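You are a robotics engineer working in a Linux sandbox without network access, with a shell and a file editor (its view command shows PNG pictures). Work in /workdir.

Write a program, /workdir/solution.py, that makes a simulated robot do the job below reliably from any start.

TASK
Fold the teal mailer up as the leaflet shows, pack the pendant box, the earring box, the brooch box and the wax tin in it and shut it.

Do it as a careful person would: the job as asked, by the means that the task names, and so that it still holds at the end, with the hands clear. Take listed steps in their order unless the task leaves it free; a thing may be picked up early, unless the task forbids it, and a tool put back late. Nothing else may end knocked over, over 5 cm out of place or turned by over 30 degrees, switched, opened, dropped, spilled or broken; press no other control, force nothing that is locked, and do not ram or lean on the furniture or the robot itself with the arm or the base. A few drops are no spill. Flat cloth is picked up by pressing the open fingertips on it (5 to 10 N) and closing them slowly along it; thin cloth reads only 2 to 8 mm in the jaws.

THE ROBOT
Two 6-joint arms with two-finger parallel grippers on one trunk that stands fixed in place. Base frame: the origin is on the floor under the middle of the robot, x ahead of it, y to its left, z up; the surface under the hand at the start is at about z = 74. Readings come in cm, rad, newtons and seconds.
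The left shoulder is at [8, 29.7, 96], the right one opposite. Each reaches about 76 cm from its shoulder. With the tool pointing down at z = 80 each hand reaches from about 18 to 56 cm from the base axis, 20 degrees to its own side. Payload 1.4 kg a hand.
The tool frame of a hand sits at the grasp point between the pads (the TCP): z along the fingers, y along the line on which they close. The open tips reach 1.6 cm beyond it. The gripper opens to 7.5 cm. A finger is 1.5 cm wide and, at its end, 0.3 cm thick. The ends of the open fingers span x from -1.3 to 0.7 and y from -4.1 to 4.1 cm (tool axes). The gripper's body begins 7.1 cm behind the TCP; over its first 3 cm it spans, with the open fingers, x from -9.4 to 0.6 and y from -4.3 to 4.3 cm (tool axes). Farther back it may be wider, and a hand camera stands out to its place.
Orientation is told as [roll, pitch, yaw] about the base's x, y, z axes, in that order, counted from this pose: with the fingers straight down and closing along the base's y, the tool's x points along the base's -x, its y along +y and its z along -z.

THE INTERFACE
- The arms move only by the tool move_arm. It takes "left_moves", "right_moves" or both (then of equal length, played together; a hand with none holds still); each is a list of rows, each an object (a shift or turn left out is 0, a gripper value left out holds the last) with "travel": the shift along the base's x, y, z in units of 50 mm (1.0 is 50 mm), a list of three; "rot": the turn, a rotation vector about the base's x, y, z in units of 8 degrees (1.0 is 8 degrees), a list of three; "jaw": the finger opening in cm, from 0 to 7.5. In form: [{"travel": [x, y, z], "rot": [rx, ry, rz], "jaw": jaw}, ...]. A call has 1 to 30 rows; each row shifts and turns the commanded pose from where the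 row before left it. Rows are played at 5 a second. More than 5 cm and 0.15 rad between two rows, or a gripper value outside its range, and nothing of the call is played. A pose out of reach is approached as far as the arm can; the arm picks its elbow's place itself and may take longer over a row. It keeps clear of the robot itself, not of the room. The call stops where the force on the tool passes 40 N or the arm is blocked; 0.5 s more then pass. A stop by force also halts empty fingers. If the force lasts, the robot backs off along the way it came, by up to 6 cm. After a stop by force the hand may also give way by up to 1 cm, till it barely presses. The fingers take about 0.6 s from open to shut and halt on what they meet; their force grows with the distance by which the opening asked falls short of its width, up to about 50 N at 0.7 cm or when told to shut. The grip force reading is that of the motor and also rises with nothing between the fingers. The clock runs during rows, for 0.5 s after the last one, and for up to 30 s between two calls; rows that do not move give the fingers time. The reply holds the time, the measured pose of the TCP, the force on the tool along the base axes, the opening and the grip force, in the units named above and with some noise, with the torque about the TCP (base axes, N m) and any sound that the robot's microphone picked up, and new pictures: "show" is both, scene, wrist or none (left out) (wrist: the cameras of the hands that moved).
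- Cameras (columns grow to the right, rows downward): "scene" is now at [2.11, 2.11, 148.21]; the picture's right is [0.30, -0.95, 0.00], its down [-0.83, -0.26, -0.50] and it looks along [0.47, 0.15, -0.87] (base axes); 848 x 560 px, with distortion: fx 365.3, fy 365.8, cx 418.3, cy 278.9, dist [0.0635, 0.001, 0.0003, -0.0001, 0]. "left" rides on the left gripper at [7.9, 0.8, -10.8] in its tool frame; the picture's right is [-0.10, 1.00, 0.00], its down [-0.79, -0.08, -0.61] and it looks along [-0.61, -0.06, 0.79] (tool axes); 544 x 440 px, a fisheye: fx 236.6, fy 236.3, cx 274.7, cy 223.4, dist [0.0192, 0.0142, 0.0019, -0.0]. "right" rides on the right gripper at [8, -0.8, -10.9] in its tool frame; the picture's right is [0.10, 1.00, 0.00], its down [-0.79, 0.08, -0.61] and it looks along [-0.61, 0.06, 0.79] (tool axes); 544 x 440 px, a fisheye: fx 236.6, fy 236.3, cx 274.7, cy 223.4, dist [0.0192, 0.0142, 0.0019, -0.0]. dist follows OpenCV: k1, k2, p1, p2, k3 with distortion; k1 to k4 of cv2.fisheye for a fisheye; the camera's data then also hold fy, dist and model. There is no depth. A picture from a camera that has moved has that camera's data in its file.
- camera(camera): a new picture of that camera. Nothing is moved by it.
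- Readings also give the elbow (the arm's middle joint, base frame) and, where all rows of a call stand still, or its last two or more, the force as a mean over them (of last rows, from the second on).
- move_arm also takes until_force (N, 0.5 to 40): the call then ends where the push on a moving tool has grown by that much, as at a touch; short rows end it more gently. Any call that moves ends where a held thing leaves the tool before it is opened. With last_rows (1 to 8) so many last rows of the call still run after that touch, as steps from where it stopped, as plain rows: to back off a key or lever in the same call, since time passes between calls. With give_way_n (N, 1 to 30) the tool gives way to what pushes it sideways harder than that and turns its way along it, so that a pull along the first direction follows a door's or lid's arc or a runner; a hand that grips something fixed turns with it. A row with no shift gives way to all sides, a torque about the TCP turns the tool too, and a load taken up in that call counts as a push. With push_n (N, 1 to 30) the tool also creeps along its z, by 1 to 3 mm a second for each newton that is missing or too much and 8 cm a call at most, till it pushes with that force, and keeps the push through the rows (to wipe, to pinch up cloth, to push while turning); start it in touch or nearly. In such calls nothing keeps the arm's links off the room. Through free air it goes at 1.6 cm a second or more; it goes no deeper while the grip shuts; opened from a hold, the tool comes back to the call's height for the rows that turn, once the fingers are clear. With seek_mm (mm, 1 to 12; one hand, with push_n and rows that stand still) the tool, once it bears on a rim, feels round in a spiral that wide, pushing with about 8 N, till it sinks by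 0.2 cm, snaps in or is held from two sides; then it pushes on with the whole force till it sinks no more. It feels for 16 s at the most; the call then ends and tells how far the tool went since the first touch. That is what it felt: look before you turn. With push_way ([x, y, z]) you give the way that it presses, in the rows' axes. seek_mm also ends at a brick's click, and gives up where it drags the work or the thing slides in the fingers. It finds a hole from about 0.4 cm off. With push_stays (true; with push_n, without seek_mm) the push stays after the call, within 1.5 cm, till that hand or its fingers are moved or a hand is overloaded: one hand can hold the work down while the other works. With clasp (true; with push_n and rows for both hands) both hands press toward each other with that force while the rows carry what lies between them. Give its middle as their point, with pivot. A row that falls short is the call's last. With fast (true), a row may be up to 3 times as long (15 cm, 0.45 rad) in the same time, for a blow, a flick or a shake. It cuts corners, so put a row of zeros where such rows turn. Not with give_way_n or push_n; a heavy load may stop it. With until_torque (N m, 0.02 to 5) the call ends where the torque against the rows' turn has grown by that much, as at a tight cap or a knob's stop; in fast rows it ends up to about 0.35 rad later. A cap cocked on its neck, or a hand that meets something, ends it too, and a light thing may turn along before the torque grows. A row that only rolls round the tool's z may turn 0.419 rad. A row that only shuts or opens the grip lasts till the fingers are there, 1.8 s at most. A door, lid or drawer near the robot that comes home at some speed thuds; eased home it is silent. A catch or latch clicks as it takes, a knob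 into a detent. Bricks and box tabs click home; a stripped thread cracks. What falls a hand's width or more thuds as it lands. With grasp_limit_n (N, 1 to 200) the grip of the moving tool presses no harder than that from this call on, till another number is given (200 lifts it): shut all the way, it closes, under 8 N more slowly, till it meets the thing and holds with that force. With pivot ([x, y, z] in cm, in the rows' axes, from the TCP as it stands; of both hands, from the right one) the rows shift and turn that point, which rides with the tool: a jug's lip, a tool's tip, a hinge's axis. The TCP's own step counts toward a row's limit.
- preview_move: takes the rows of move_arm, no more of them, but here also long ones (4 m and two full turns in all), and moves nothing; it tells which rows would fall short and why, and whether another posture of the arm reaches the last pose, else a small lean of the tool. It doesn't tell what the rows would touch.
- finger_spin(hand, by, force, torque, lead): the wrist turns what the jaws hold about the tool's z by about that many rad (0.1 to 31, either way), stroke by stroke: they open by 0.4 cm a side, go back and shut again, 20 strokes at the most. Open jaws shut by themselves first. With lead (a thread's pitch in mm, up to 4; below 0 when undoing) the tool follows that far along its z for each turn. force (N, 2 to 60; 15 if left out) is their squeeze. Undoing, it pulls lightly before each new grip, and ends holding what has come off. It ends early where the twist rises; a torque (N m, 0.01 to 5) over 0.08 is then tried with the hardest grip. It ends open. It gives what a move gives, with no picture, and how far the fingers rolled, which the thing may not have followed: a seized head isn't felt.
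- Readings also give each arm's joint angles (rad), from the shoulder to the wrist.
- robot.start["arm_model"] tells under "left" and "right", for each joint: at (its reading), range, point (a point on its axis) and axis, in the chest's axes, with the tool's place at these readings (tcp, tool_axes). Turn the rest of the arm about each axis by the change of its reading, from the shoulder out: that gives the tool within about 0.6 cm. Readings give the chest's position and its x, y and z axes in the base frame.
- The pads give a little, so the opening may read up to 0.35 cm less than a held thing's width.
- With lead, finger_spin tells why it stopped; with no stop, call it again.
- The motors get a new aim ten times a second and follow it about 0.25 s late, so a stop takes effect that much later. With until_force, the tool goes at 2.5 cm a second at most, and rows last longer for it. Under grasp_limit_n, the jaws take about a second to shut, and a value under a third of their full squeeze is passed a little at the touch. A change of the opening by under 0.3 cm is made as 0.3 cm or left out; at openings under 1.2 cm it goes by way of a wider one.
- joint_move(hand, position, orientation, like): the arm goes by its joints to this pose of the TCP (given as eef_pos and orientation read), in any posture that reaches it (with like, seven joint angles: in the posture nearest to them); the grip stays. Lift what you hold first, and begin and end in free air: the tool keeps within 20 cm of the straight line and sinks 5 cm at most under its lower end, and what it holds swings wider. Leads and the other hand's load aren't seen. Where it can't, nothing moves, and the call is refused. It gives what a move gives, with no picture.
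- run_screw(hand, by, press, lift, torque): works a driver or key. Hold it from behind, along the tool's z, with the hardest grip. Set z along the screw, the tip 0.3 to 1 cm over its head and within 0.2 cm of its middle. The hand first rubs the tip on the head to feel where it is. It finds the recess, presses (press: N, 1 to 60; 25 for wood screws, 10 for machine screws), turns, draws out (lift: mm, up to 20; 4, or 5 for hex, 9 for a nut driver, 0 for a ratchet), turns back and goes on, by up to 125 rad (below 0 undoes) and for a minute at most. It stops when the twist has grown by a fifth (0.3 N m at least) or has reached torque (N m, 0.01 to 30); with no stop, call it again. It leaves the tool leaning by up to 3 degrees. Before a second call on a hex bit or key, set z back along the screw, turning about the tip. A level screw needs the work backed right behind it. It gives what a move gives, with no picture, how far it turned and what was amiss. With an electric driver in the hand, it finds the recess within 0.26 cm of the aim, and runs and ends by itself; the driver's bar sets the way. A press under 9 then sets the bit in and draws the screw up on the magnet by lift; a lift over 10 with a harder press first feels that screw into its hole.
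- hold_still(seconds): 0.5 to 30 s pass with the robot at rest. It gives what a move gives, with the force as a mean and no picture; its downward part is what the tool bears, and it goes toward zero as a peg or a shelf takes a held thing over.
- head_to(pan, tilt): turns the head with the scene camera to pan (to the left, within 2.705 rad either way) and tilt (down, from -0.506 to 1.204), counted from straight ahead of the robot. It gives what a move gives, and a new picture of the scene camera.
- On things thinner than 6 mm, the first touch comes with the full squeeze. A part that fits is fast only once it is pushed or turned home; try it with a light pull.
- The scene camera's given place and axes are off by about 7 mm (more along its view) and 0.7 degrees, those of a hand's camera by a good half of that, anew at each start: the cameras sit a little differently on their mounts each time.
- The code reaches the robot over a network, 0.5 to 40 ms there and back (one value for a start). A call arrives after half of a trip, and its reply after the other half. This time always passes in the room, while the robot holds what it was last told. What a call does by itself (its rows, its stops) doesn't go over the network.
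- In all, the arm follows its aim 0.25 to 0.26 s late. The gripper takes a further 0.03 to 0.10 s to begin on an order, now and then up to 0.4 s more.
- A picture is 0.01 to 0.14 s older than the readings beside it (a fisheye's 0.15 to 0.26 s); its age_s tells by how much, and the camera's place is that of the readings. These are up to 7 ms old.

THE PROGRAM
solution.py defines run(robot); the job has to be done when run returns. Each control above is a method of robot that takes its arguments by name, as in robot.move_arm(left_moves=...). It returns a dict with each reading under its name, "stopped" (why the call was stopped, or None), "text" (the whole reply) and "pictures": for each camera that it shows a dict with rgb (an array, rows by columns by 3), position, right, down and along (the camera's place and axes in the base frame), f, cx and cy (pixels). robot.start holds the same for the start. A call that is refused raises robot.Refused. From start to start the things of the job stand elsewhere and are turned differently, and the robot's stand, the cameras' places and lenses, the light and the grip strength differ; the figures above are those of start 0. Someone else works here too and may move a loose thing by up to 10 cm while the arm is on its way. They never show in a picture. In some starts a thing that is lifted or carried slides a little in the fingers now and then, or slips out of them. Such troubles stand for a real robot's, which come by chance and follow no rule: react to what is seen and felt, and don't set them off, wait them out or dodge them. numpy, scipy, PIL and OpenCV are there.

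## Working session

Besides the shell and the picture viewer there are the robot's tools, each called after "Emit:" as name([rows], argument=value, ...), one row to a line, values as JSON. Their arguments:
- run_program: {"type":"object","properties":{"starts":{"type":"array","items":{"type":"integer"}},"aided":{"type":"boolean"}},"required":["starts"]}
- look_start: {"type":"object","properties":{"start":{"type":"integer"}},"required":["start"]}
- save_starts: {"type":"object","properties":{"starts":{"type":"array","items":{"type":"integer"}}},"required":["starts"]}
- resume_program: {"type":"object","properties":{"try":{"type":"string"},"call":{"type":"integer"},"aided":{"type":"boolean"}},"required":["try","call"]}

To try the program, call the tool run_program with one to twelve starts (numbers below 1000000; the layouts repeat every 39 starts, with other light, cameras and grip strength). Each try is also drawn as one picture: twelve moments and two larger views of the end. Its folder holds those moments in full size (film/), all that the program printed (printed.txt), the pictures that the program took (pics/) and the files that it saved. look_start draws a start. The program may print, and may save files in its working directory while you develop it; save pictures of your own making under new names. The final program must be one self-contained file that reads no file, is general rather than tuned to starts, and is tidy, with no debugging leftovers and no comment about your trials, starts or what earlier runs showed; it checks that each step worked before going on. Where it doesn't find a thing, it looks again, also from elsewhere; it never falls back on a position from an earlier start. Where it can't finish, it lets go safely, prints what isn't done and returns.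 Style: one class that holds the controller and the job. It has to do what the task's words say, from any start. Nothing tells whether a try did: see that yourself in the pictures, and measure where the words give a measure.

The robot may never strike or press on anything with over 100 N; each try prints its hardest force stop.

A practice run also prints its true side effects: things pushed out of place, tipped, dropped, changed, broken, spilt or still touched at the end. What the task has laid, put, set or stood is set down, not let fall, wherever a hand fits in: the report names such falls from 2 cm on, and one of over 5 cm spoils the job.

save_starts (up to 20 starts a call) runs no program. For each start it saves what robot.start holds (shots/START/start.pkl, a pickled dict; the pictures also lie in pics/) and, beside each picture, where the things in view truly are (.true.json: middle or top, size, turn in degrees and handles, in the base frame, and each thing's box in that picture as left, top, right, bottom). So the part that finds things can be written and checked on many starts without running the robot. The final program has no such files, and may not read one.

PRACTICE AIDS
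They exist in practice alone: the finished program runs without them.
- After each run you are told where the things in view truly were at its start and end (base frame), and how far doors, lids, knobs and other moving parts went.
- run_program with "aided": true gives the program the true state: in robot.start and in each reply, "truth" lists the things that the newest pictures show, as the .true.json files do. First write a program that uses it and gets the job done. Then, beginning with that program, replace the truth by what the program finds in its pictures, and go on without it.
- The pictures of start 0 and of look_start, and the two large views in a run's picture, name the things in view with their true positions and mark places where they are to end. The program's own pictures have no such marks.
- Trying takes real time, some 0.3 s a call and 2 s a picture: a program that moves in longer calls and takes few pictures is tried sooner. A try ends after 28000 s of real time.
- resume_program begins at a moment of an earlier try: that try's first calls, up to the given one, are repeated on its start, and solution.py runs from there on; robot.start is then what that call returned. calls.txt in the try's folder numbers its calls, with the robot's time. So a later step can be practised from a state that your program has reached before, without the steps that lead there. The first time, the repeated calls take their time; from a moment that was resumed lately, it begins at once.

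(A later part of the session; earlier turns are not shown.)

```bash
cd /workdir/dev; cat p3_cal.py p4_see.py
```

```text
    # ---- the cameras ----

    def eye(self, picture, flaws):
        """Where a picture was truly taken from, given the flaws of its camera and arm."""
        place, axes = picture['told']
        if picture['camera'] == 'scene':
            return place + axes @ flaws[:3], axes @ spin(np.radians(flaws[3:]))
        told_tcp, told_rot = picture['tool']
        tcp, rot = self.true_pose(picture['camera'], picture['joints'], flaws)
        return (tcp + rot @ (told_rot.T @ (place - told_tcp) + flaws[9:12]),
                rot @ spin(np.radians(flaws[12:])) @ told_rot.T @ axes)

    def snap(self, camera='scene'):
        """A new picture, with its viewpoint and with maps of how much each pixel looks like card and like wood."""
        picture = dict(self.robot.camera(camera=camera)['pictures'][camera], camera=camera)
        picture['told'] = (np.array(picture['position']),
                           upright(np.stack([picture['right'], picture['down'], picture['along']], 1)))
        if camera != 'scene':
            picture['joints'] = self.read_joints(camera)
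            picture['tool'] = self.forward(camera, picture['joints'])[:2]
        picture['eye'] = self.eye(picture, self.scene_flaws if camera == 'scene' else self.flaws[camera])
        return self.colour_maps(picture)

    @staticmethod
    def colour_maps(picture):
        sharp = picture['rgb'].astype(np.float32)
        r, g, b = cv2.split(cv2.GaussianBlur(sharp, (0, 0), 0.8))
        total = r + g + b + 25
        picture['teal'], picture['wood'] = ((g + b) / 2 - r) / total, (r - b) / total
        wood = picture['wood'] > 0.1
        ratio = np.median((g + b)[wood] / (r[wood] + 0.1)) if wood.any() else 1.3
        picture['card'] = sharp[..., 1] + sharp[..., 2] - ratio * sharp[..., 0]
        pixels = project(picture, grid(np.arange(36, 58, 0.5), np.arange(-38, 38, 0.5)))
        wood = np.vstack([sample(sharp, pixels)[sample(picture['wood'], pixels) > 0.08], [WOOD]])
        picture['balanced'] = sharp * (WOOD / np.median(wood, 0)).astype(np.float32)
        return picture

    @staticmethod
    def find_edges(picture, points, outward, reach, eye=None):
        """Looks for the step from card to table near each point. Gives its pixel, its normal and whether it is there."""
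        pixels = project(picture, points, eye)
        normals = project(picture, points + 0.05 * outward, eye) - pixels
        along = project(picture, points + 0.05 * np.cross([0, 0, 1], outward), eye) - pixels
        across = np.stack([along[:, 1], -along[:, 0]], 1) / np.linalg.norm(along, axis=1)[:, None]
        normals = across * np.sign((across * normals).sum(1))[:, None]
        offsets = np.arange(-reach - 4, reach + 4.01, 0.5)
        ray = pixels[:, None] + normals[:, None] * offsets[None, :, None]
        card, teal, wood = (sample(picture[key], ray) for key in ('card', 'teal', 'wood'))
        k = np.arange(8, len(offsets) - 8)
        level = (card[:, k - 5] + card[:, k - 6] + card[:, k - 7]) / 6
        step = ((teal[:, k - 5] > 0.13) & (teal[:, k - 8] > 0.13) & (teal[:, k + 5] < 0.1) & (wood[:, k + 8] > 0.06)
                & (card[:, k] >= level) & (card[:, k + 1] < level))
        found = np.where(step, offsets[k] + 0.5 * (card[:, k] - level) / np.maximum(card[:, k] - card[:, k + 1], 1e-6), 1e3)
        found = found[np.arange(len(points)), np.abs(found).argmin(1)]
        return pixels + normals * found[:, None], normals, found < 1e2

    def fit_flat(self, picture, place, free_eye=False, reaches=(12, 6, 3, 2)):
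        """Fits the flat mailer's outline, by its place or by the viewpoint. Gives the place and the edges seen."""
        flat, outward = EDGE_POINT[EDGE_CUT] + [0, 0, CARD], EDGE_NORMAL[EDGE_CUT]

        def pose(x):
            eye = (picture['eye'][0] + x[:3], spin(x[3:] / 20) @ picture['eye'][1]) if free_eye else picture['eye']
            return frame(place if free_eye else place + x * [1, 1, 3]), eye

        def misfit(x):
            (rot, origin), eye = pose(x)
            miss = ((project(picture, flat[seen] @ rot.T + origin, eye) - pixels[seen]) * normals[seen]).sum(1)
            return np.r_[miss, (x - guess) * 0.05 * reach]

        guess = np.zeros(6 if free_eye else 3)
        for reach in reaches:
            (rot, origin), eye = pose(guess)
            pixels, normals, seen = self.find_edges(picture, flat @ rot.T + origin, outward @ rot.T, reach, eye)
            fit = least_squares(misfit, guess, loss='cauchy', f_scale=max(0.4, reach / 4), max_nfev=15)
            guess = fit.x
        seen[seen] = np.abs(fit.fun[:-len(guess)]) < 1.2
        return place if free_eye else place + guess * [1, 1, 3], (flat[seen], pixels[seen], normals[seen])

    def find_flat(self, picture):
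        """The flat mailer's place, wherever it lies, or None."""
        grid = np.stack(np.meshgrid(np.arange(-15, 110, 0.5), np.arange(-70, 70, 0.5), [TABLE]), -1)[:, :, 0]
        pixels = project(picture, grid)
        view = (sample(picture['teal'], pixels) > 0.13) * 1.0 - (sample(picture['wood'], pixels) > 0.08)
        matches = []
        for turn in range(-180, 180, 5):
            shape = np.zeros((113, 113), np.uint8)
            for _, _, _, outline in PANELS.values():
                cv2.fillPoly(shape, [np.round(outline @ rz(turn)[:2, :2].T * 2 + 56).astype(np.int32)], 1)
            pattern = 2.0 * shape - cv2.dilate(shape, np.ones((7, 7), np.uint8))
            score = cv2.matchTemplate(view.astype(np.float32), pattern.astype(np.float32), cv2.TM_CCORR)
            _, best, _, (i, j) = cv2.minMaxLoc(score)
            matches.append((best / np.abs(pattern).sum(), *grid[j + 56, i + 56, :2], turn))
        score, *place = max(matches)
        place, edges = self.fit_flat(picture, np.array(place))
        return place if score > 0.5 and len(edges[0]) > 60 else None

    @staticmethod
    def find_fingertips(pictures):
        """The pixel where the shut fingers end: they are the one thing that is dark in every picture."""
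        light = cv2.GaussianBlur(np.max([p['rgb'].max(2) for p in pictures], 0).astype(np.float32), (0, 0), 0.6)
        tcp, rot = pictures[0]['tool']
        column, row = project(pictures[0], tcp + rot @ [0.7, 0, 1.6], pictures[0]['told']).astype(int)
        patch = cv2.resize(light[row - 30:row + 40, column - 30:column + 30], None, fx=4, fy=4)
        rows, columns = np.nonzero(patch < (np.percentile(patch, 3) + np.percentile(patch, 30)) / 2)
        end = rows < rows.min() + 12
        return np.array([column - 30 + (columns[end].mean() + 0.5) / 4 - 0.5, row - 30 + rows.min() / 4 - 0.5])

    def viewpoints(self, hand):
        """Poses in which the hand's camera has the mailer before it, with the hand turned in different ways."""
        rot, origin = frame(self.place)
        middle = origin + rot @ [4, 0, 0]
        poses = []
        for out, ahead, turn, height in ((0, 0, 20, 12), (0, 35, 0, 7), (45, 20, 0, 7), (35, 0, -40, 12),
                                         (40, 0, -90, 8), (10, 30, -80, 8), (-10, 10, -40, 7)):
            options = []
            for x in range(31, 50, 3):
                for y in range(-12, 28, 3):
                    tcp, axes = self.to_base(hand, [x, y, height], lean(out, ahead, turn), place=(0, 0, 0))[:2]
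                    camera, along = tcp + axes @ [8, 0, -11], axes @ [-0.45, 0, 0.89]
                    seen = camera + along * (camera[2] - TABLE) / max(-along[2], 0.4)
                    options.append((np.linalg.norm(seen - middle), tcp, axes))
            for _, tcp, axes in sorted(options, key=lambda option: option[0]):
                if self.inverse(hand, tcp, axes)[1] > 0.12:
                    poses.append((tcp, axes, 0, FREE))
                    break
        return poses

    def calibrate(self):
        """Finds the mailer, and from its outline in all cameras the flaws of the arms and cameras."""
        scene = self.snap()
        self.place = self.find_flat(scene)
        if self.place is None:
            return False
        views, tips = [], {}
        for hand in SIDE:
            pictures = []
            for pose in self.viewpoints(hand):
                self.travel(hand, pose, 7)
                self.wait(0.5)
                pictures.append(self.snap(hand))
            self.park(hand)
            tips[hand] = pictures[0], self.find_fingertips(pictures)
            views += [(p, self.fit_flat(p, self.place, True, (30, 20, 10, 5, 3, 2))[1]) for p in pictures]
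        again = self.find_flat(self.snap())
        views = [(p, edges) for p, edges in views if len(edges[0]) > 90]
        if again is None or np.abs(again - self.place).max() > 0.4 or any(
                sum(p['camera'] == hand for p, _ in views) < 4 for hand in SIDE):
            return False
        views.append((scene, self.fit_flat(scene, self.place, True)[1]))
        self.adjust(views, tips)
        return True

    def adjust(self, views, tips):
        arm_spread = [1.5, 1.5, 1.5, 2, 2, 4, 0.25, 0.25, 0.2, 0.5, 0.4, 0.6, 0.4, 0.4, 0.4]
        spread = np.r_[5, 5, 5, 0.7, 0.7, 1.2, 0.7, 0.7, 0.7, arm_spread, arm_spread]

        def split(x):
            x = x * spread
            return self.place + x[:3], {'scene': x[3:9], 'left': x[9:24], 'right': x[24:]}

        def misfit(x):
            place, flaws = split(x)
            rot, origin = frame(place)
            misses = [x]
            for picture, (points, pixels, normals) in views:
                eye = self.eye(picture, flaws[picture['camera']])
                weight = 2.0 if picture['camera'] == 'scene' else 0.25
                misses.append(weight * ((project(picture, points @ rot.T + origin, eye) - pixels) * normals).sum(1))
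            for hand, (picture, pixel) in tips.items():
                tcp, axes = self.true_pose(hand, picture['joints'], flaws[hand])
                misses.append(project(picture, tcp + axes @ [0.6, 0, 1.5], self.eye(picture, flaws[hand])) - pixel)
            return np.concatenate(misses)

        fit = least_squares(misfit, np.zeros(len(spread)), loss='soft_l1', f_scale=2, max_nfev=25)
        self.place, self.flaws = split(fit.x)
        self.scene_flaws = self.flaws.pop('scene')
        self.fit = fit


    # ---- looking ----

    def survey(self, picture):
        """Finds the table's near edge and its ends, and the foot of whatever stands behind the flat mailer."""
        xs, ys = np.arange(15, 100, 0.5), np.arange(-60, 60, 0.5)
        points = grid(xs, ys)
        redness, blueness, light = hues(sample(picture['balanced'], project(picture, points)), 0.5)
        wood = (blueness < -0.075) & (redness > 0) & (light > -1.2)
        rows = np.array([np.median(row[seen]) if seen.sum() > 30 else -9 for row, seen in zip(light, wood)])
        near = xs[(xs < 40) & (rows < np.median(rows[(xs > 38) & (xs < 52)]) - 0.25)].max(initial=xs[0])
        grey = np.percentile(blueness[(xs > near + 2) & (xs < 85)], 20, axis=0) > -0.11
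        self.table = (near, ys[grey & (ys < -32)].max(initial=ys[0]), ys[grey & (ys > 32)].min(initial=ys[-1]))
        card = cKDTree(card_points(self.angles, self.place)).query(points)[0]
        blocked = ~wood & (card > 1) & (xs > near + 5)[:, None]
        blocked = cv2.morphologyEx(blocked.astype(np.uint8), cv2.MORPH_OPEN, np.ones((21, 15), np.uint8))
        blocked[-1] = 1
        self.leaflet = points[blocked.argmax(0) - 2, np.arange(len(ys))][np.abs(ys) < 38][::2]

    def beyond(self, y):
        """The x up to which the table is free."""
        return np.interp(y, self.leaflet[:, 1], self.leaflet[:, 0])

    def find_thing(self, picture, name, near, within):
        """A thing's spot, at most that far from a place, or None."""
        height = THINGS[name][2]
        span = np.arange(-within - 7, within + 7, 0.4)
        points = grid(span + near[0], span + near[1], height)
        seen = np.dstack(hues(sample(picture['balanced'], project(picture, points)), 1.5))
        seen[..., :2] *= np.exp(0.6 * np.maximum(seen[..., 2:], -0.6))      # the cameras show bright colours paler
        like = np.exp(-0.5 * (((seen - HUES[name]) / [0.055, 0.04, 0.45])**2).sum(2))
        score = cv2.blur(like, (5, 5)) - 1.5 * cv2.blur(like, (33, 33))
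        x, y = points[..., 0], points[..., 1]
        far = self.beyond(y) if picture['camera'] == 'scene' or within < 10 else self.leaflet[:, 0].min() - 4
        score[(x < self.table[0]) | (x > far - 1) | (y < self.table[1]) | (y > self.table[2])] = 0
        score[np.hypot(x - near[0], y - near[1]) > within] = 0
        if score.max() < (0.3 if within > 10 else 0.12):
            return None
        x, y, _ = points.reshape(-1, 3)[score.argmax()]
        floor = CARD if self.inside([x, y]) else 0
        part = window(project(picture, grid([x - 3.6, x + 3.6], [y - 3.6, y + 3.6], 1)), picture, 2)
        seen = cv2.GaussianBlur(picture['balanced'][part], (0, 0), 0.6).reshape(-1, 3) @ [[1, 0, 0.2], [-1, -1, 0.2], [0, 1, 0.2]]
        teal = np.clip(picture['teal'][part] / 0.3, 0, 1)

        def misfit(spot, lid=1):
            top, foot = (project(picture, outline(name, spot, floor + z)) for z in (height, 0))
            whole = paint(part, [cv2.convexHull(np.vstack([top, foot]).astype(np.float32))[:, 0]])
            regions = np.stack([lid * paint(part, [top]), whole, (1 - whole) * teal, np.ones_like(whole)], -1).reshape(-1, 4)
            return (regions @ np.linalg.lstsq(regions, seen, rcond=None)[0] - seen).ravel()

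        steps = np.array([0.15, 0.15, 4])
        fits = [refine(lambda spot: misfit(spot, 0), np.array([x, y, turn]), steps, (3, 2, 1)) for turn in range(0, 180, 30)]
        return refine(misfit, min(fits, key=lambda fit: fit[1])[0], steps, (1, 1))[0]

    def inside(self, spot):
        """Whether a spot lies over the mailer's floor."""
        rot, origin = frame(self.place)
        return (np.abs(([*spot[:2], TABLE] - origin) @ rot)[:2] < [5, 8]).all()

    def evidence(self, picture):
        """The part of a picture round the mailer, how much of each pixel there is teal, and whether it can be trusted."""
        redness, blueness, light = hues(picture['balanced'], 0.6)
        teal = np.clip((0.06 - redness) / 0.34, 0, 1)
        teal = 2 * teal / (1 + teal)        # the card is half as bright as the table, and so shows less in a mixed pixel
        lines = cv2.morphologyEx(redness, cv2.MORPH_TOPHAT, np.ones((5, 5)))
        lines = np.clip((lines - 1.5 * np.median(np.r_[lines[teal > 0.9], 0])) / 0.25, 0, 0.7)
        teal = np.minimum(teal, 1 - lines)
        card, anchor = card_points(self.angles, self.place), project(picture, [self.leaflet[:, 0].min(), 0, TABLE + 5])
        if picture['camera'] not in self.backdrop:
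            whole = tuple(slice(0, size) for size in teal.shape)
            drawn = draw_card(picture, whole, *lay_out(self.angles, self.place))
            other = (cv2.blur(teal, (3, 3)) > 0.55) & (cv2.dilate(drawn, np.ones((17, 17))) < 0.1)
            self.backdrop[picture['camera']] = cv2.dilate(other.astype(np.uint8), np.ones((9, 9))), anchor
        other, was = self.backdrop[picture['camera']]
        strange = (redness > -0.17) & ((light < -0.75) | (redness > 0.2) | (blueness > 0.03))
        strange = cv2.dilate(cv2.morphologyEx(strange.astype(np.uint8), cv2.MORPH_OPEN, np.ones((6, 6))), np.ones((7, 7)))
        part = window(project(picture, np.vstack([card, card_points({}, self.place)])), picture, 45)
        return part, teal[part], (strange + np.roll(other, np.round(anchor - was).astype(int), (1, 0)) == 0)[part]

    def fit_card(self, pictures):
        """Fits the mailer's place, the offsets of the hands' pictures and the creases' angles. Tells whether they match."""
        views = [(picture, *self.evidence(picture)) for picture in pictures]
        expected = np.r_[self.place, self.offsets, list(self.angles.values())]
        spread = np.r_[9, 9, 30, np.full(4, 3), np.full(len(CREASES), 30)]
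        steps = np.r_[0.12, 0.12, 0.4, np.full(4, 0.5), [0.7 if name in ('back', 'lid') else 2.5 for name in CREASES]]

        def misfit(x):
            panels = lay_out(dict(zip(CREASES, np.maximum(x[7:], 0))), x[:3])
            misses = [(draw_card(picture, part, *panels, offset) - teal)[trusted]
                      for (picture, part, teal, trusted), offset in zip(views, (0, x[3:5], x[5:7]))]
            return np.concatenate(misses + [3 * np.tanh((x - expected) / spread)])

        def scan(x, k, values):
            return min((np.r_[x[:k], value, x[k + 1:]] for value in (x[k], *values)), key=lambda trial: (misfit(trial)**2).sum())

        x = expected
        for _ in range(3):
            before = x
            for size, k in product((60, 20), range(3)):
                x = scan(x, k, x[k] + size * steps[k] * np.array([-1, -0.5, 0.5, 1]))
            x[:7] = refine(lambda head: misfit(np.r_[head, x[7:]]), x[:7], steps[:7], (8, 4, 2))[0]
            for k in range(7, len(x)):
                x = scan(x, k, range(0, 100, 6))
            x, cost = refine(misfit, x, steps, (3, 1.5, 1))
            if (np.abs(x - before) < 4 * steps).all():
                break
        self.misfit = cost / sum((teal * trusted).sum() for _, _, teal, trusted in views)
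        self.place = x[:3]
        if self.misfit < 0.15:
            self.offsets, self.angles = x[3:7], dict(zip(CREASES, np.maximum(x[7:], 0)))
        return self.misfit < 0.15

    def look(self):
        """Looks at the mailer and the things with all cameras. The hands are parked."""
        for _ in range(4):
            self.wait(0.5)
            pictures = [self.snap(camera) for camera in ('scene', *SIDE)]
            if self.fit_card(pictures):
                break
        else:
            raise Trouble('the mailer cannot be made out')
        if not self.packed:
            self.things = {}
            for picture in pictures:
                self.notice(picture)

    def notice(self, picture):
        """Looks for the things that are still missing: a hand's camera is trusted only for the table right before it."""
        place, axes = picture['eye']
        middle = place + axes[:, 2] * (TABLE - place[2]) / min(axes[2, 2], -0.5)
        for name in THINGS.keys() - self.things.keys():
            if (spot := self.find_thing(picture, name, middle, 70 if picture['camera'] == 'scene' else 22)) is not None:
                self.things[name] = spot

    def search(self):
        """Looks for missing things from other places over the table."""
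        for hand, (x, y, turn) in product(SIDE, ((28, 16, 0), (46, 28, -35), (36, 36, 50))):
            if len(self.things) < len(THINGS):
                self.travel(hand, self.to_base(hand, [x, y, 22], rz(turn) @ lean(0, 15), 7.5, place=(0, 0, 0)), 22)
                self.wait(0.5)
                self.notice(self.snap(hand))
                self.notice(self.snap())
                self.park(hand)
```

```bash
cd /workdir/dev; cat p5_move.py p7_pack.py p9_main.py
```

```text
    # ---- shifting the mailer ----

    def obstacles(self, but=None):
        """Points on the leaflet, on a wall at the table's ends and on the things that lie about."""
        points = [self.leaflet + [0, 0, z] for z in range(0, 21, 3)]
        points += [grid(np.arange(15, 80, 2), self.table[1:], z).reshape(-1, 3) for z in range(0, 31, 3)]
        for name, spot in self.things.items():
            if name != but:
                corners = outline(name, spot, THINGS[name][2])
                points += [corners + (np.roll(corners, 1, 0) - corners) * k for k in (0, 0.25, 0.5, 0.75)]
        return np.vstack(points)

    def can_reach(self, hand, pose, obstacles, margin=1.2, bend=0.55):
        """Whether a hand gets into a pose, clear of obstacles and with its elbow still bent that far."""
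        if (np.linalg.norm(pose[0] - 20 * pose[1][:, 2] - self.arm[hand]['point'][1]) > 58
                or grazes(pose, obstacles, margin) or grazes(pose, PLATE, margin + 0.6)):
            return False
        q, spare = self.inverse(hand, *pose[:2])
        return spare > 0.06 and q[2] > bend

    def is_doubted(self, spot, within):
        return any(np.hypot(*(doubted[:2] - spot[:2])) < within for doubted in self.doubted)

    def pushes(self, goal):
        """Pushes at the card's edges, the most useful first: the fingertip's way, and where the mailer ends."""
        def room(at, turn):
            x, y = ((card[::3, :2] - middle) @ rz(turn)[:2, :2].T + at).T
            return min(1.5, foot.query(np.c_[x, y])[0].min(), (np.minimum(self.beyond(y - 1), self.beyond(y + 1)) - x).min())

        card = card_points(self.angles, (0, 0, 0)) - [0, 0, TABLE]
        middle = card[:, :2].mean(0)
        radius = 0.9 * np.sqrt(((card[:, :2] - middle)**2).sum(1).mean())
        low = EDGE_CUT & (card[:, 2] < 0.5)
        rim, outward = card[low, :2], EDGE_NORMAL[low, :2]
        roomy = cKDTree(card[:, :2]).query(rim + 1.2 * outward)[0] > 1.1
        beside = [cKDTree(rim).query(rim + side * outward[:, ::-1] * [1, -1])[0] < 0.3 for side in (-1, 1)]
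        foot = cKDTree(np.unique(self.obstacles()[:, :2], axis=0))
        start, target = (rz(place[2])[:2, :2] @ middle + place[:2] for place in (self.place, goal))
        first, options = room(start, self.place[2]), []
        for (point, normal), slant in product(zip(*(a[roomy & beside[0] & beside[1]][::3] for a in (rim, outward))), (-12, 0, 12)):
            force, arm = -rz(slant)[:2, :2] @ normal, point - middle
            rate = np.degrees(arm[0] * force[1] - arm[1] * force[0]) / radius**2
            at, turn, crowding = start, self.place[2], 0
            way = [at + rz(turn)[:2, :2] @ (arm + k * normal) for k in (1.2, 0.3)]
            for _ in range(min(14, int(45 / (0.7 * abs(rate) + 1e-3)))):
                at, turn = at + 0.7 * rz(turn + 0.35 * rate)[:2, :2] @ force, turn + 0.7 * rate
                axes, free = rz(turn)[:2, :2], room(at, turn)
                way, crowding = way + [at + axes @ (arm + 0.3 * normal)], max(crowding, first - free)
                miss = np.hypot(np.linalg.norm(at - target), radius * np.radians(wrap(turn - goal[2])))
                if (min(way[0][0], way[-1][0]) > max(self.table[0] + 1.5, 21) and at[0] > min(self.table[0] + 8, start[0])
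                        and not self.is_doubted(way[0], 0.6)):
                    options.append((miss + 4 * crowding - free, np.array(way), np.r_[at - axes @ middle, turn]))
        return [option[1:] for option in sorted(options, key=lambda option: option[0])]

    def pusher(self, way, end):
        """A hand and its poses for drawing a fingertip along a way on the table, or None.

        The fingers trail the wrist, since a fingertip that points ahead jams on the table.
        """
        raised = [card[card[:, 2] > TABLE + 0.5] for card in (card_points(self.angles, place) for place in (self.place, end))]
        obstacles = self.obstacles()
        heading = np.r_[way[-1] - way[1], 0] / np.linalg.norm(way[-1] - way[1])
        for hand in sorted(SIDE, key=lambda hand: -SIDE[hand] * way[:, 1].mean()):
            away = np.r_[way.mean(0) - self.arm[hand]['point'][0][:2], 0]
            bearing = np.degrees(np.arctan2(away[1], away[0]))
            for back, turn in product((0, 15, 28, 38), (0, 35, -35)):
                tilt = 12 * heading - back * away / np.linalg.norm(away)
                axes = spin(np.radians(np.cross([0, 0, 1], tilt))) @ rz(bearing + turn) @ DOWN
                poses = [(np.r_[point, TABLE - 0.05] - axes @ lowest(axes), axes, 0, FREE) for point in way]
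                if (tilt @ heading > 6 and np.linalg.norm(tilt) < 42 and not any(grazes(poses[k], raised[k], 1.5) for k in (0, -1))
                        and all(self.can_reach(hand, poses[k], obstacles) for k in (0, -1))):
                    return hand, poses
        return None

    def shove(self):
        """Gives the mailer one push toward its place."""
        for way, end in self.pushes(self.goal())[:600]:
            if (found := self.pusher(way, end)):
                hand, poses = found
                self.doubted = self.doubted[-1:] + [way[0]]
                self.travel(hand, (poses[0][0] + [0, 0, 1], *poses[0][1:]), 8)
                self.follow(hand, poses + [(poses[-2][0] + [0, 0, 1], *poses[-1][1:])], 0.7)
                self.place = end
                return
        raise Trouble('no hand reaches an edge to push at')

    def on_front(self, hand, jaw=0, tip=0, down=0):
        """The pose with the jaws on the standing front wall, with the mailer's other side tipped up by that angle."""
        wall, pivot = self.angles['front'], np.array([0, 20, 0])
        point, axes = np.array([-5.15 - 3.2 * cos(wall), 3.4, 0.15 + 3.2 * sin(wall)]), ry(wall - 90) @ lean(28, 0, -90)
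        return self.to_base(hand, pivot + rx(-tip) @ (point - pivot), rx(-tip) @ axes, jaw, [0, 0, -down], [0.7, 0, 1.6])

    def hold_front(self, hand):
        self.travel(hand, self.on_front(hand, 3), 9)
        self.follow(hand, [self.on_front(hand)] * 6, grasp_limit_n=30)

    def drag(self):
        """Takes the mailer by its front wall and draws it onto the bench."""
        hand = 'left' if self.place[1] > 0 else 'right'
        self.hold_front(hand)
        self.place = BENCH.copy()
        self.follow(hand, [self.on_front(hand)], 0.6)

    def stage(self):
        """The lid's angle at this stage, and how near to the robot the mailer may lie for its next fold."""
        back = self.angles['back']
        back, nearest = (0, 29) if back < 30 else (38, 34) if back < 62 else (75, 40.5)
        return back, max(nearest, self.table[0] + 5)

    def goal(self):
        """The place nearest to the bench where the mailer keeps clear of the leaflet."""
        back, nearest = self.stage()
        places = product(np.arange(nearest + 1.5, 42.1 if back else 41.1, 0.5), (-1, 0, 1), (-3, 0, 3))
        for place in sorted(places, key=lambda place: np.linalg.norm((place - BENCH) * [1, 1.5, 0.6])):
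            x, y, _ = card_points({'back': back}, place).T
            if (self.beyond(y) - x).min() > 2:
                return np.array(place, float)
        return np.array([nearest + 1.5, 0, 0])

    def lies_well(self):
        x, y, turn = self.place
        slack = 1.5 if self.angles['front'] > 60 else 2.4
        return self.stage()[1] < x < BENCH[0] + 1.5 and abs(y) < slack and abs(wrap(turn)) < 2.6 * slack

    # ---- moving the things ----

    @staticmethod
    def span(name, turn):
        """A thing's width between jaws that head that far off its long side."""
        length, width, _ = THINGS[name]
        return length if abs(sin(turn)) > 0.7 else width

    @staticmethod
    def clasp(spot, grip, height, jaw=None):
        """The pose with the jaws across a thing at a spot, with that thing so far off the table.

        A grip is the hand's heading from the thing's long side, its pitch, and how far the fingertips stay before the middle.
        """
        turn, pitch, before = grip
        rot, origin = frame(np.add(spot, [0, 0, turn]))
        axes = rot @ lean(0, pitch)
        return origin + rot @ [-before, 0, height + 0.4] - axes @ [0.7, 0, 1.6], axes, jaw, FREE

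    def can_grip(self, hand, name, spot, grip, bend=0.55):
        card = card_points(self.angles, self.place)
        obstacles = np.vstack([self.obstacles(name), card[card[:, 2] > TABLE + 0.6]])
        return all(self.can_reach(hand, self.clasp(spot, grip, height, self.span(name, grip[0]) + 2), obstacles, 0.6, bend)
                   for height in (0, 3))

    def packing_grip(self, name, spot):
        """The hand and the grip with which a thing can go from a spot straight into its slot, or None."""
        hand = 'left' if spot[1] > 0 else 'right'
        for turn in np.array([0, -30, 30]) - spot[2] if name == 'wax tin' else (90, -90):
            grip = (turn, *SLOTS[name][2:])
            if cos(spot[2] + turn) > 0.5 and self.can_grip(hand, name, spot, grip):
                return hand, grip
        return None

    def elbow_room(self):
        """The outline of the table's part that the mailer and the hands still need."""
        if all(map(self.stands, SIDE)):
            points = card_points(self.angles, self.place) * [1, 2, 1] - [0, self.place[1], 0]
        else:
            goal = self.goal()
            way = wrap(goal - self.place)
            points = np.vstack([card_points(self.angles, self.place + k * way) for k in np.linspace(0, 1, 6)]
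                               + [grid(place[0] + np.array([-8, 8]), place[1] + np.array([-23, 23])).reshape(-1, 3) for place in (goal, BENCH)])
        return cv2.convexHull(points[:, :2].astype(np.float32))

    def is_ready(self, name, spot, room, margin=3.0):
        """Whether a thing at a spot is out of the way, and handy for packing."""
        return (spot[0] < 55 and cv2.pointPolygonTest(room, tuple(map(float, spot[:2])), True) < -margin
                and self.packing_grip(name, spot) is not None)

    def free_spots(self, name, hand):
        """Spots on the hand's side where a thing would be ready, and would leave the others so; the handiest first."""
        room, was = self.elbow_room(), self.things[name]
        others = [other for other, spot in self.things.items() if other != name and self.is_ready(other, spot, room)]
        best = (BENCH[0] + 2.5 * SLOTS[name][0], 31)
        for x, y in sorted(product(range(28, 54, 2), range(27, 47, 2)), key=lambda point: np.hypot(*np.subtract(point, best))):
            spot = np.array([x, y * SIDE[hand], 90.0])
            if x > self.table[0] + 4.5 and all(np.hypot(*(spot - at)[:2]) > 8.5 for other, at in self.things.items() if other != name):
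                self.things[name] = spot
                fits = self.is_ready(name, spot, room, 5) and all(self.is_ready(other, self.things[other], room) for other in others)
                self.things[name] = was
                if fits:
                    yield spot

    def pick(self, hand, name, grip):
        """Looks at a thing from close by, takes it and lifts it a little. Gives the spot where it lay."""
        width = self.span(name, grip[0])
        wide = min(7.5, width + 2.2)
        self.travel(hand, self.clasp(self.things[name], grip, 3, wide), 8)
        self.wait(0.5)
        was, spot = self.things[name], self.find_thing(self.snap(hand), name, self.things[name], 3)
        if spot is None or np.hypot(*(spot - was)[:2]) > 1.2:
            if not self.is_doubted(was, 1):
                self.doubted.append(was)
                raise Trouble(f'the {name} is not where it was')
            spot = was.copy()
        spot[2] = was[2] if name == 'wax tin' else was[2] + (spot[2] - was[2] + 45) % 90 - 45
        self.follow(hand, [self.clasp(spot, grip, 2.5), self.clasp(spot, grip, 0)], 0.8)
        self.follow(hand, [self.clasp(spot, grip, 0, 0)] * 6, grasp_limit_n=18)
        if abs(self.reading[f'{hand}_finger_gap'] - width) > 0.7:
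            raise Trouble(f'the jaws missed the {name}')
        self.load = hand, self.clasp(spot, grip, 0)
        self.follow(hand, [self.clasp(spot, grip, 2.8)])
        return spot

    def set_down(self, hand, name, spot, grip, floor=0.0):
        self.follow(hand, [self.clasp(spot, grip, floor - 0.05)], 0.8)
        self.load, self.things[name] = None, spot
        jaw = self.reading[f'{hand}_finger_gap'] + 0.9
        self.follow(hand, [self.clasp(spot, grip, floor, jaw)] * 3 + [self.clasp(spot, grip, 3)], 1.2, grasp_limit_n=200)

    def ways_aside(self, name):
        """Hands and grips that can take a thing to a spot where it is ready for packing, and those spots."""
        spot = self.things[name]
        for hand in sorted(SIDE, key=lambda hand: -SIDE[hand] * spot[1]):
            away = spot[:2] - self.arm[hand]['point'][0][:2]
            ahead = np.degrees(np.arctan2(away[1], away[0])) - spot[2]
            turns = (ahead + np.array([0, -30, 30, -60, 60, -90, 90]) if name == 'wax tin'
                     else sorted((0, 90, 180, 270), key=lambda turn: -cos(turn - ahead)))
            choices = product(((0.9, 0), (0.7, 0.9), (0.5, 1.2)), (0, -10, 10, -20, 20), turns, (20, 30, 10, 38, 0, 44, 49))
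            grips = list(islice((grip for (bend, before), twist, turn, pitch in choices
                                 if self.can_grip(hand, name, spot, grip := (turn + twist, pitch, before), bend)), 6))
            for goal, grip, swing in product(islice(self.free_spots(name, hand), 6), grips, (0, -35, 35, 180, 145, 215)):
                goal = np.r_[goal[:2], swing - grip[0] if name == 'wax tin' else swing + 90]
                if (abs(wrap(goal[2] - spot[2])) < 140 and abs(wrap(goal[2] + grip[0])) < 95
                        and self.packing_grip(name, goal) and self.can_grip(hand, name, goal, grip)):
                    yield name, hand, grip, goal

    def set_aside(self, name, hand, grip, goal):
        self.pick(hand, name, grip)
        self.follow(hand, [self.clasp(goal, grip, 2.8)], 2)
        self.set_down(hand, name, goal, grip)

    def pack(self, name):
        """Carries a thing over the side wall and sets it down in its slot."""
        if not self.packing_grip(name, self.things[name]):
            raise Trouble(f'no hand gets at the {name}')
        hand, grip = self.packing_grip(name, self.things[name])
        self.pick(hand, name, grip)
        u, v = SLOTS[name][:2]
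        rot, origin = frame(self.place)
        gate, over, slot = (np.r_[(origin + rot @ [*point, 0])[:2], self.place[2] - grip[0]]
                            for point in ((-3, 20 * SIDE[hand]), (u - 0.6, v), (u, v)))
        self.follow(hand, [self.clasp(gate, grip, 2.8), self.clasp(gate, grip, 6.6), self.clasp(over, grip, 6.6), self.clasp(slot, grip, 4)], 2)
        self.set_down(hand, name, slot, grip, CARD)
        self.follow(hand, [self.clasp(over, grip, 7), self.clasp(gate, grip, 7)], 2)

    # ---- the job ----

    def steps(self):
        """The steps in their order: what is to be done, whether it is, how often it may be tried, and how."""
        angles = self.angles
        if not self.packed:
            yield 'find the things', len(self.things) == len(THINGS), 6, self.search
            room = self.elbow_room()
            astray = [name for name, spot in self.things.items() if not (self.inside(spot) or self.is_ready(name, spot, room))]
            move = next((move for name in astray for move in self.ways_aside(name)), None)
            yield 'lay the things ready', move is None, 16, lambda: self.set_aside(*move)
        if angles['front'] < 60:
            yield 'push the mailer into place', self.lies_well(), 60, self.shove
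        if angles['back'] < 12:
            prised = angles['left wing'] > 8 and self.tries['prise up a wing'] > self.tries['lift the lid']
            yield 'prise up a wing', prised, 8, lambda: self.prise('left')
        start = max(0, angles['back'] - 14)
        yield 'lift the lid', angles['back'] > 30, 5, lambda: self.raise_back('left', start, 86, 44)
        yield 'raise the back wall', angles['back'] > 62, 4, lambda: self.raise_back('left', start, 154, 78)
        yield 'raise the front wall', angles['front'] > 62, 5, lambda: self.raise_front('left')
        if angles['lid'] < 50:
            yield 'draw the mailer into place', self.lies_well(), 25, self.drag
        for hand, wall in product(SIDE, ('back', 'front')):
            ear = f'{hand} {wall} ear'
            yield f'fold the {ear} in', self.stands(hand) or angles[ear] > 68, 4, lambda: self.fold_ear(hand, wall)
        for hand in SIDE:
            yield f'lift the {hand} wall', angles[f'{hand} outer'] > 27, 4, lambda: self.lift_side(hand)
            yield f'crease the {hand} wall', angles[f'{hand} top'] + angles[f'{hand} inner'] > 40, 4, lambda: self.crease_side(hand)
            yield f'roll the {hand} wall in', self.stands(hand), 4, lambda: self.roll_side(hand)
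            yield f'press the {hand} tab home', hand in self.pressed, 4, lambda: self.press_ridge(hand)
        if not self.packed:
            for name in SLOTS:
                yield f'pack the {name}', self.inside(self.things[name]), 5, lambda: self.pack(name)
            self.packed = True
        if angles['lid'] < 50:
            for hand in SIDE:
                yield f'fold the {hand} wing in', angles[f'{hand} wing'] > 75, 4, lambda: self.fold_wing(hand)
            yield 'bend the tuck flap', angles['tuck'] > 35, 4, lambda: self.bend_tuck('left')
        yield 'shut the lid', angles['lid'] > 86, 4, lambda: self.close_lid('left')

    def withdraw(self):
        """Puts back what is still carried, lets go and parks the hands."""
        for _ in range(3):
            try:
                if self.load:
                    self.travel(*self.load, 7)
                    self.load = None
                for hand in self.mover, OTHER[self.mover]:
                    self.park(hand)
                return
            except Trouble:
                continue
        raise Trouble('the hands cannot get clear')

    def set_up(self):
        """Finds the flat mailer, the flaws of the arms and the cameras, and the free part of the table."""
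        for pan, tilt in ((0, 1.05), (0, 1.05), (0.25, 0.95), (-0.25, 0.95)):
            self.reading = self.robot.head_to(pan=pan, tilt=tilt)
            self.withdraw()
            if self.calibrate():
                self.survey(self.snap())
                return self.look()
        raise Trouble('it is not in sight')

    def attempt(self, what, action):
        """Tries a step once, and looks at what has come of it."""
        self.round = self.tries[what]
        self.tries[what] += 1
        try:
            action()
        except Trouble as trouble:
            print(f'While trying to {what}: {trouble}.')
        self.withdraw()
        self.look()

    def run(self):
        what = 'find the flat mailer'
        try:
            if self.table is None:
                self.set_up()
            while step := next((step for step in self.steps() if not step[1]), None):
                what, _, limit, action = step
                if self.tries[what] >= limit:
                    raise Trouble(f'{limit} tries have failed')
                self.attempt(what, action)
        except Trouble as trouble:
            print(f'Not done: {what}, and all that follows it ({trouble}).')
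            with suppress(Trouble):
                self.withdraw()
        else:
            print('The mailer is folded, packed and shut.')


def run(robot):
    Job(robot).run()
```

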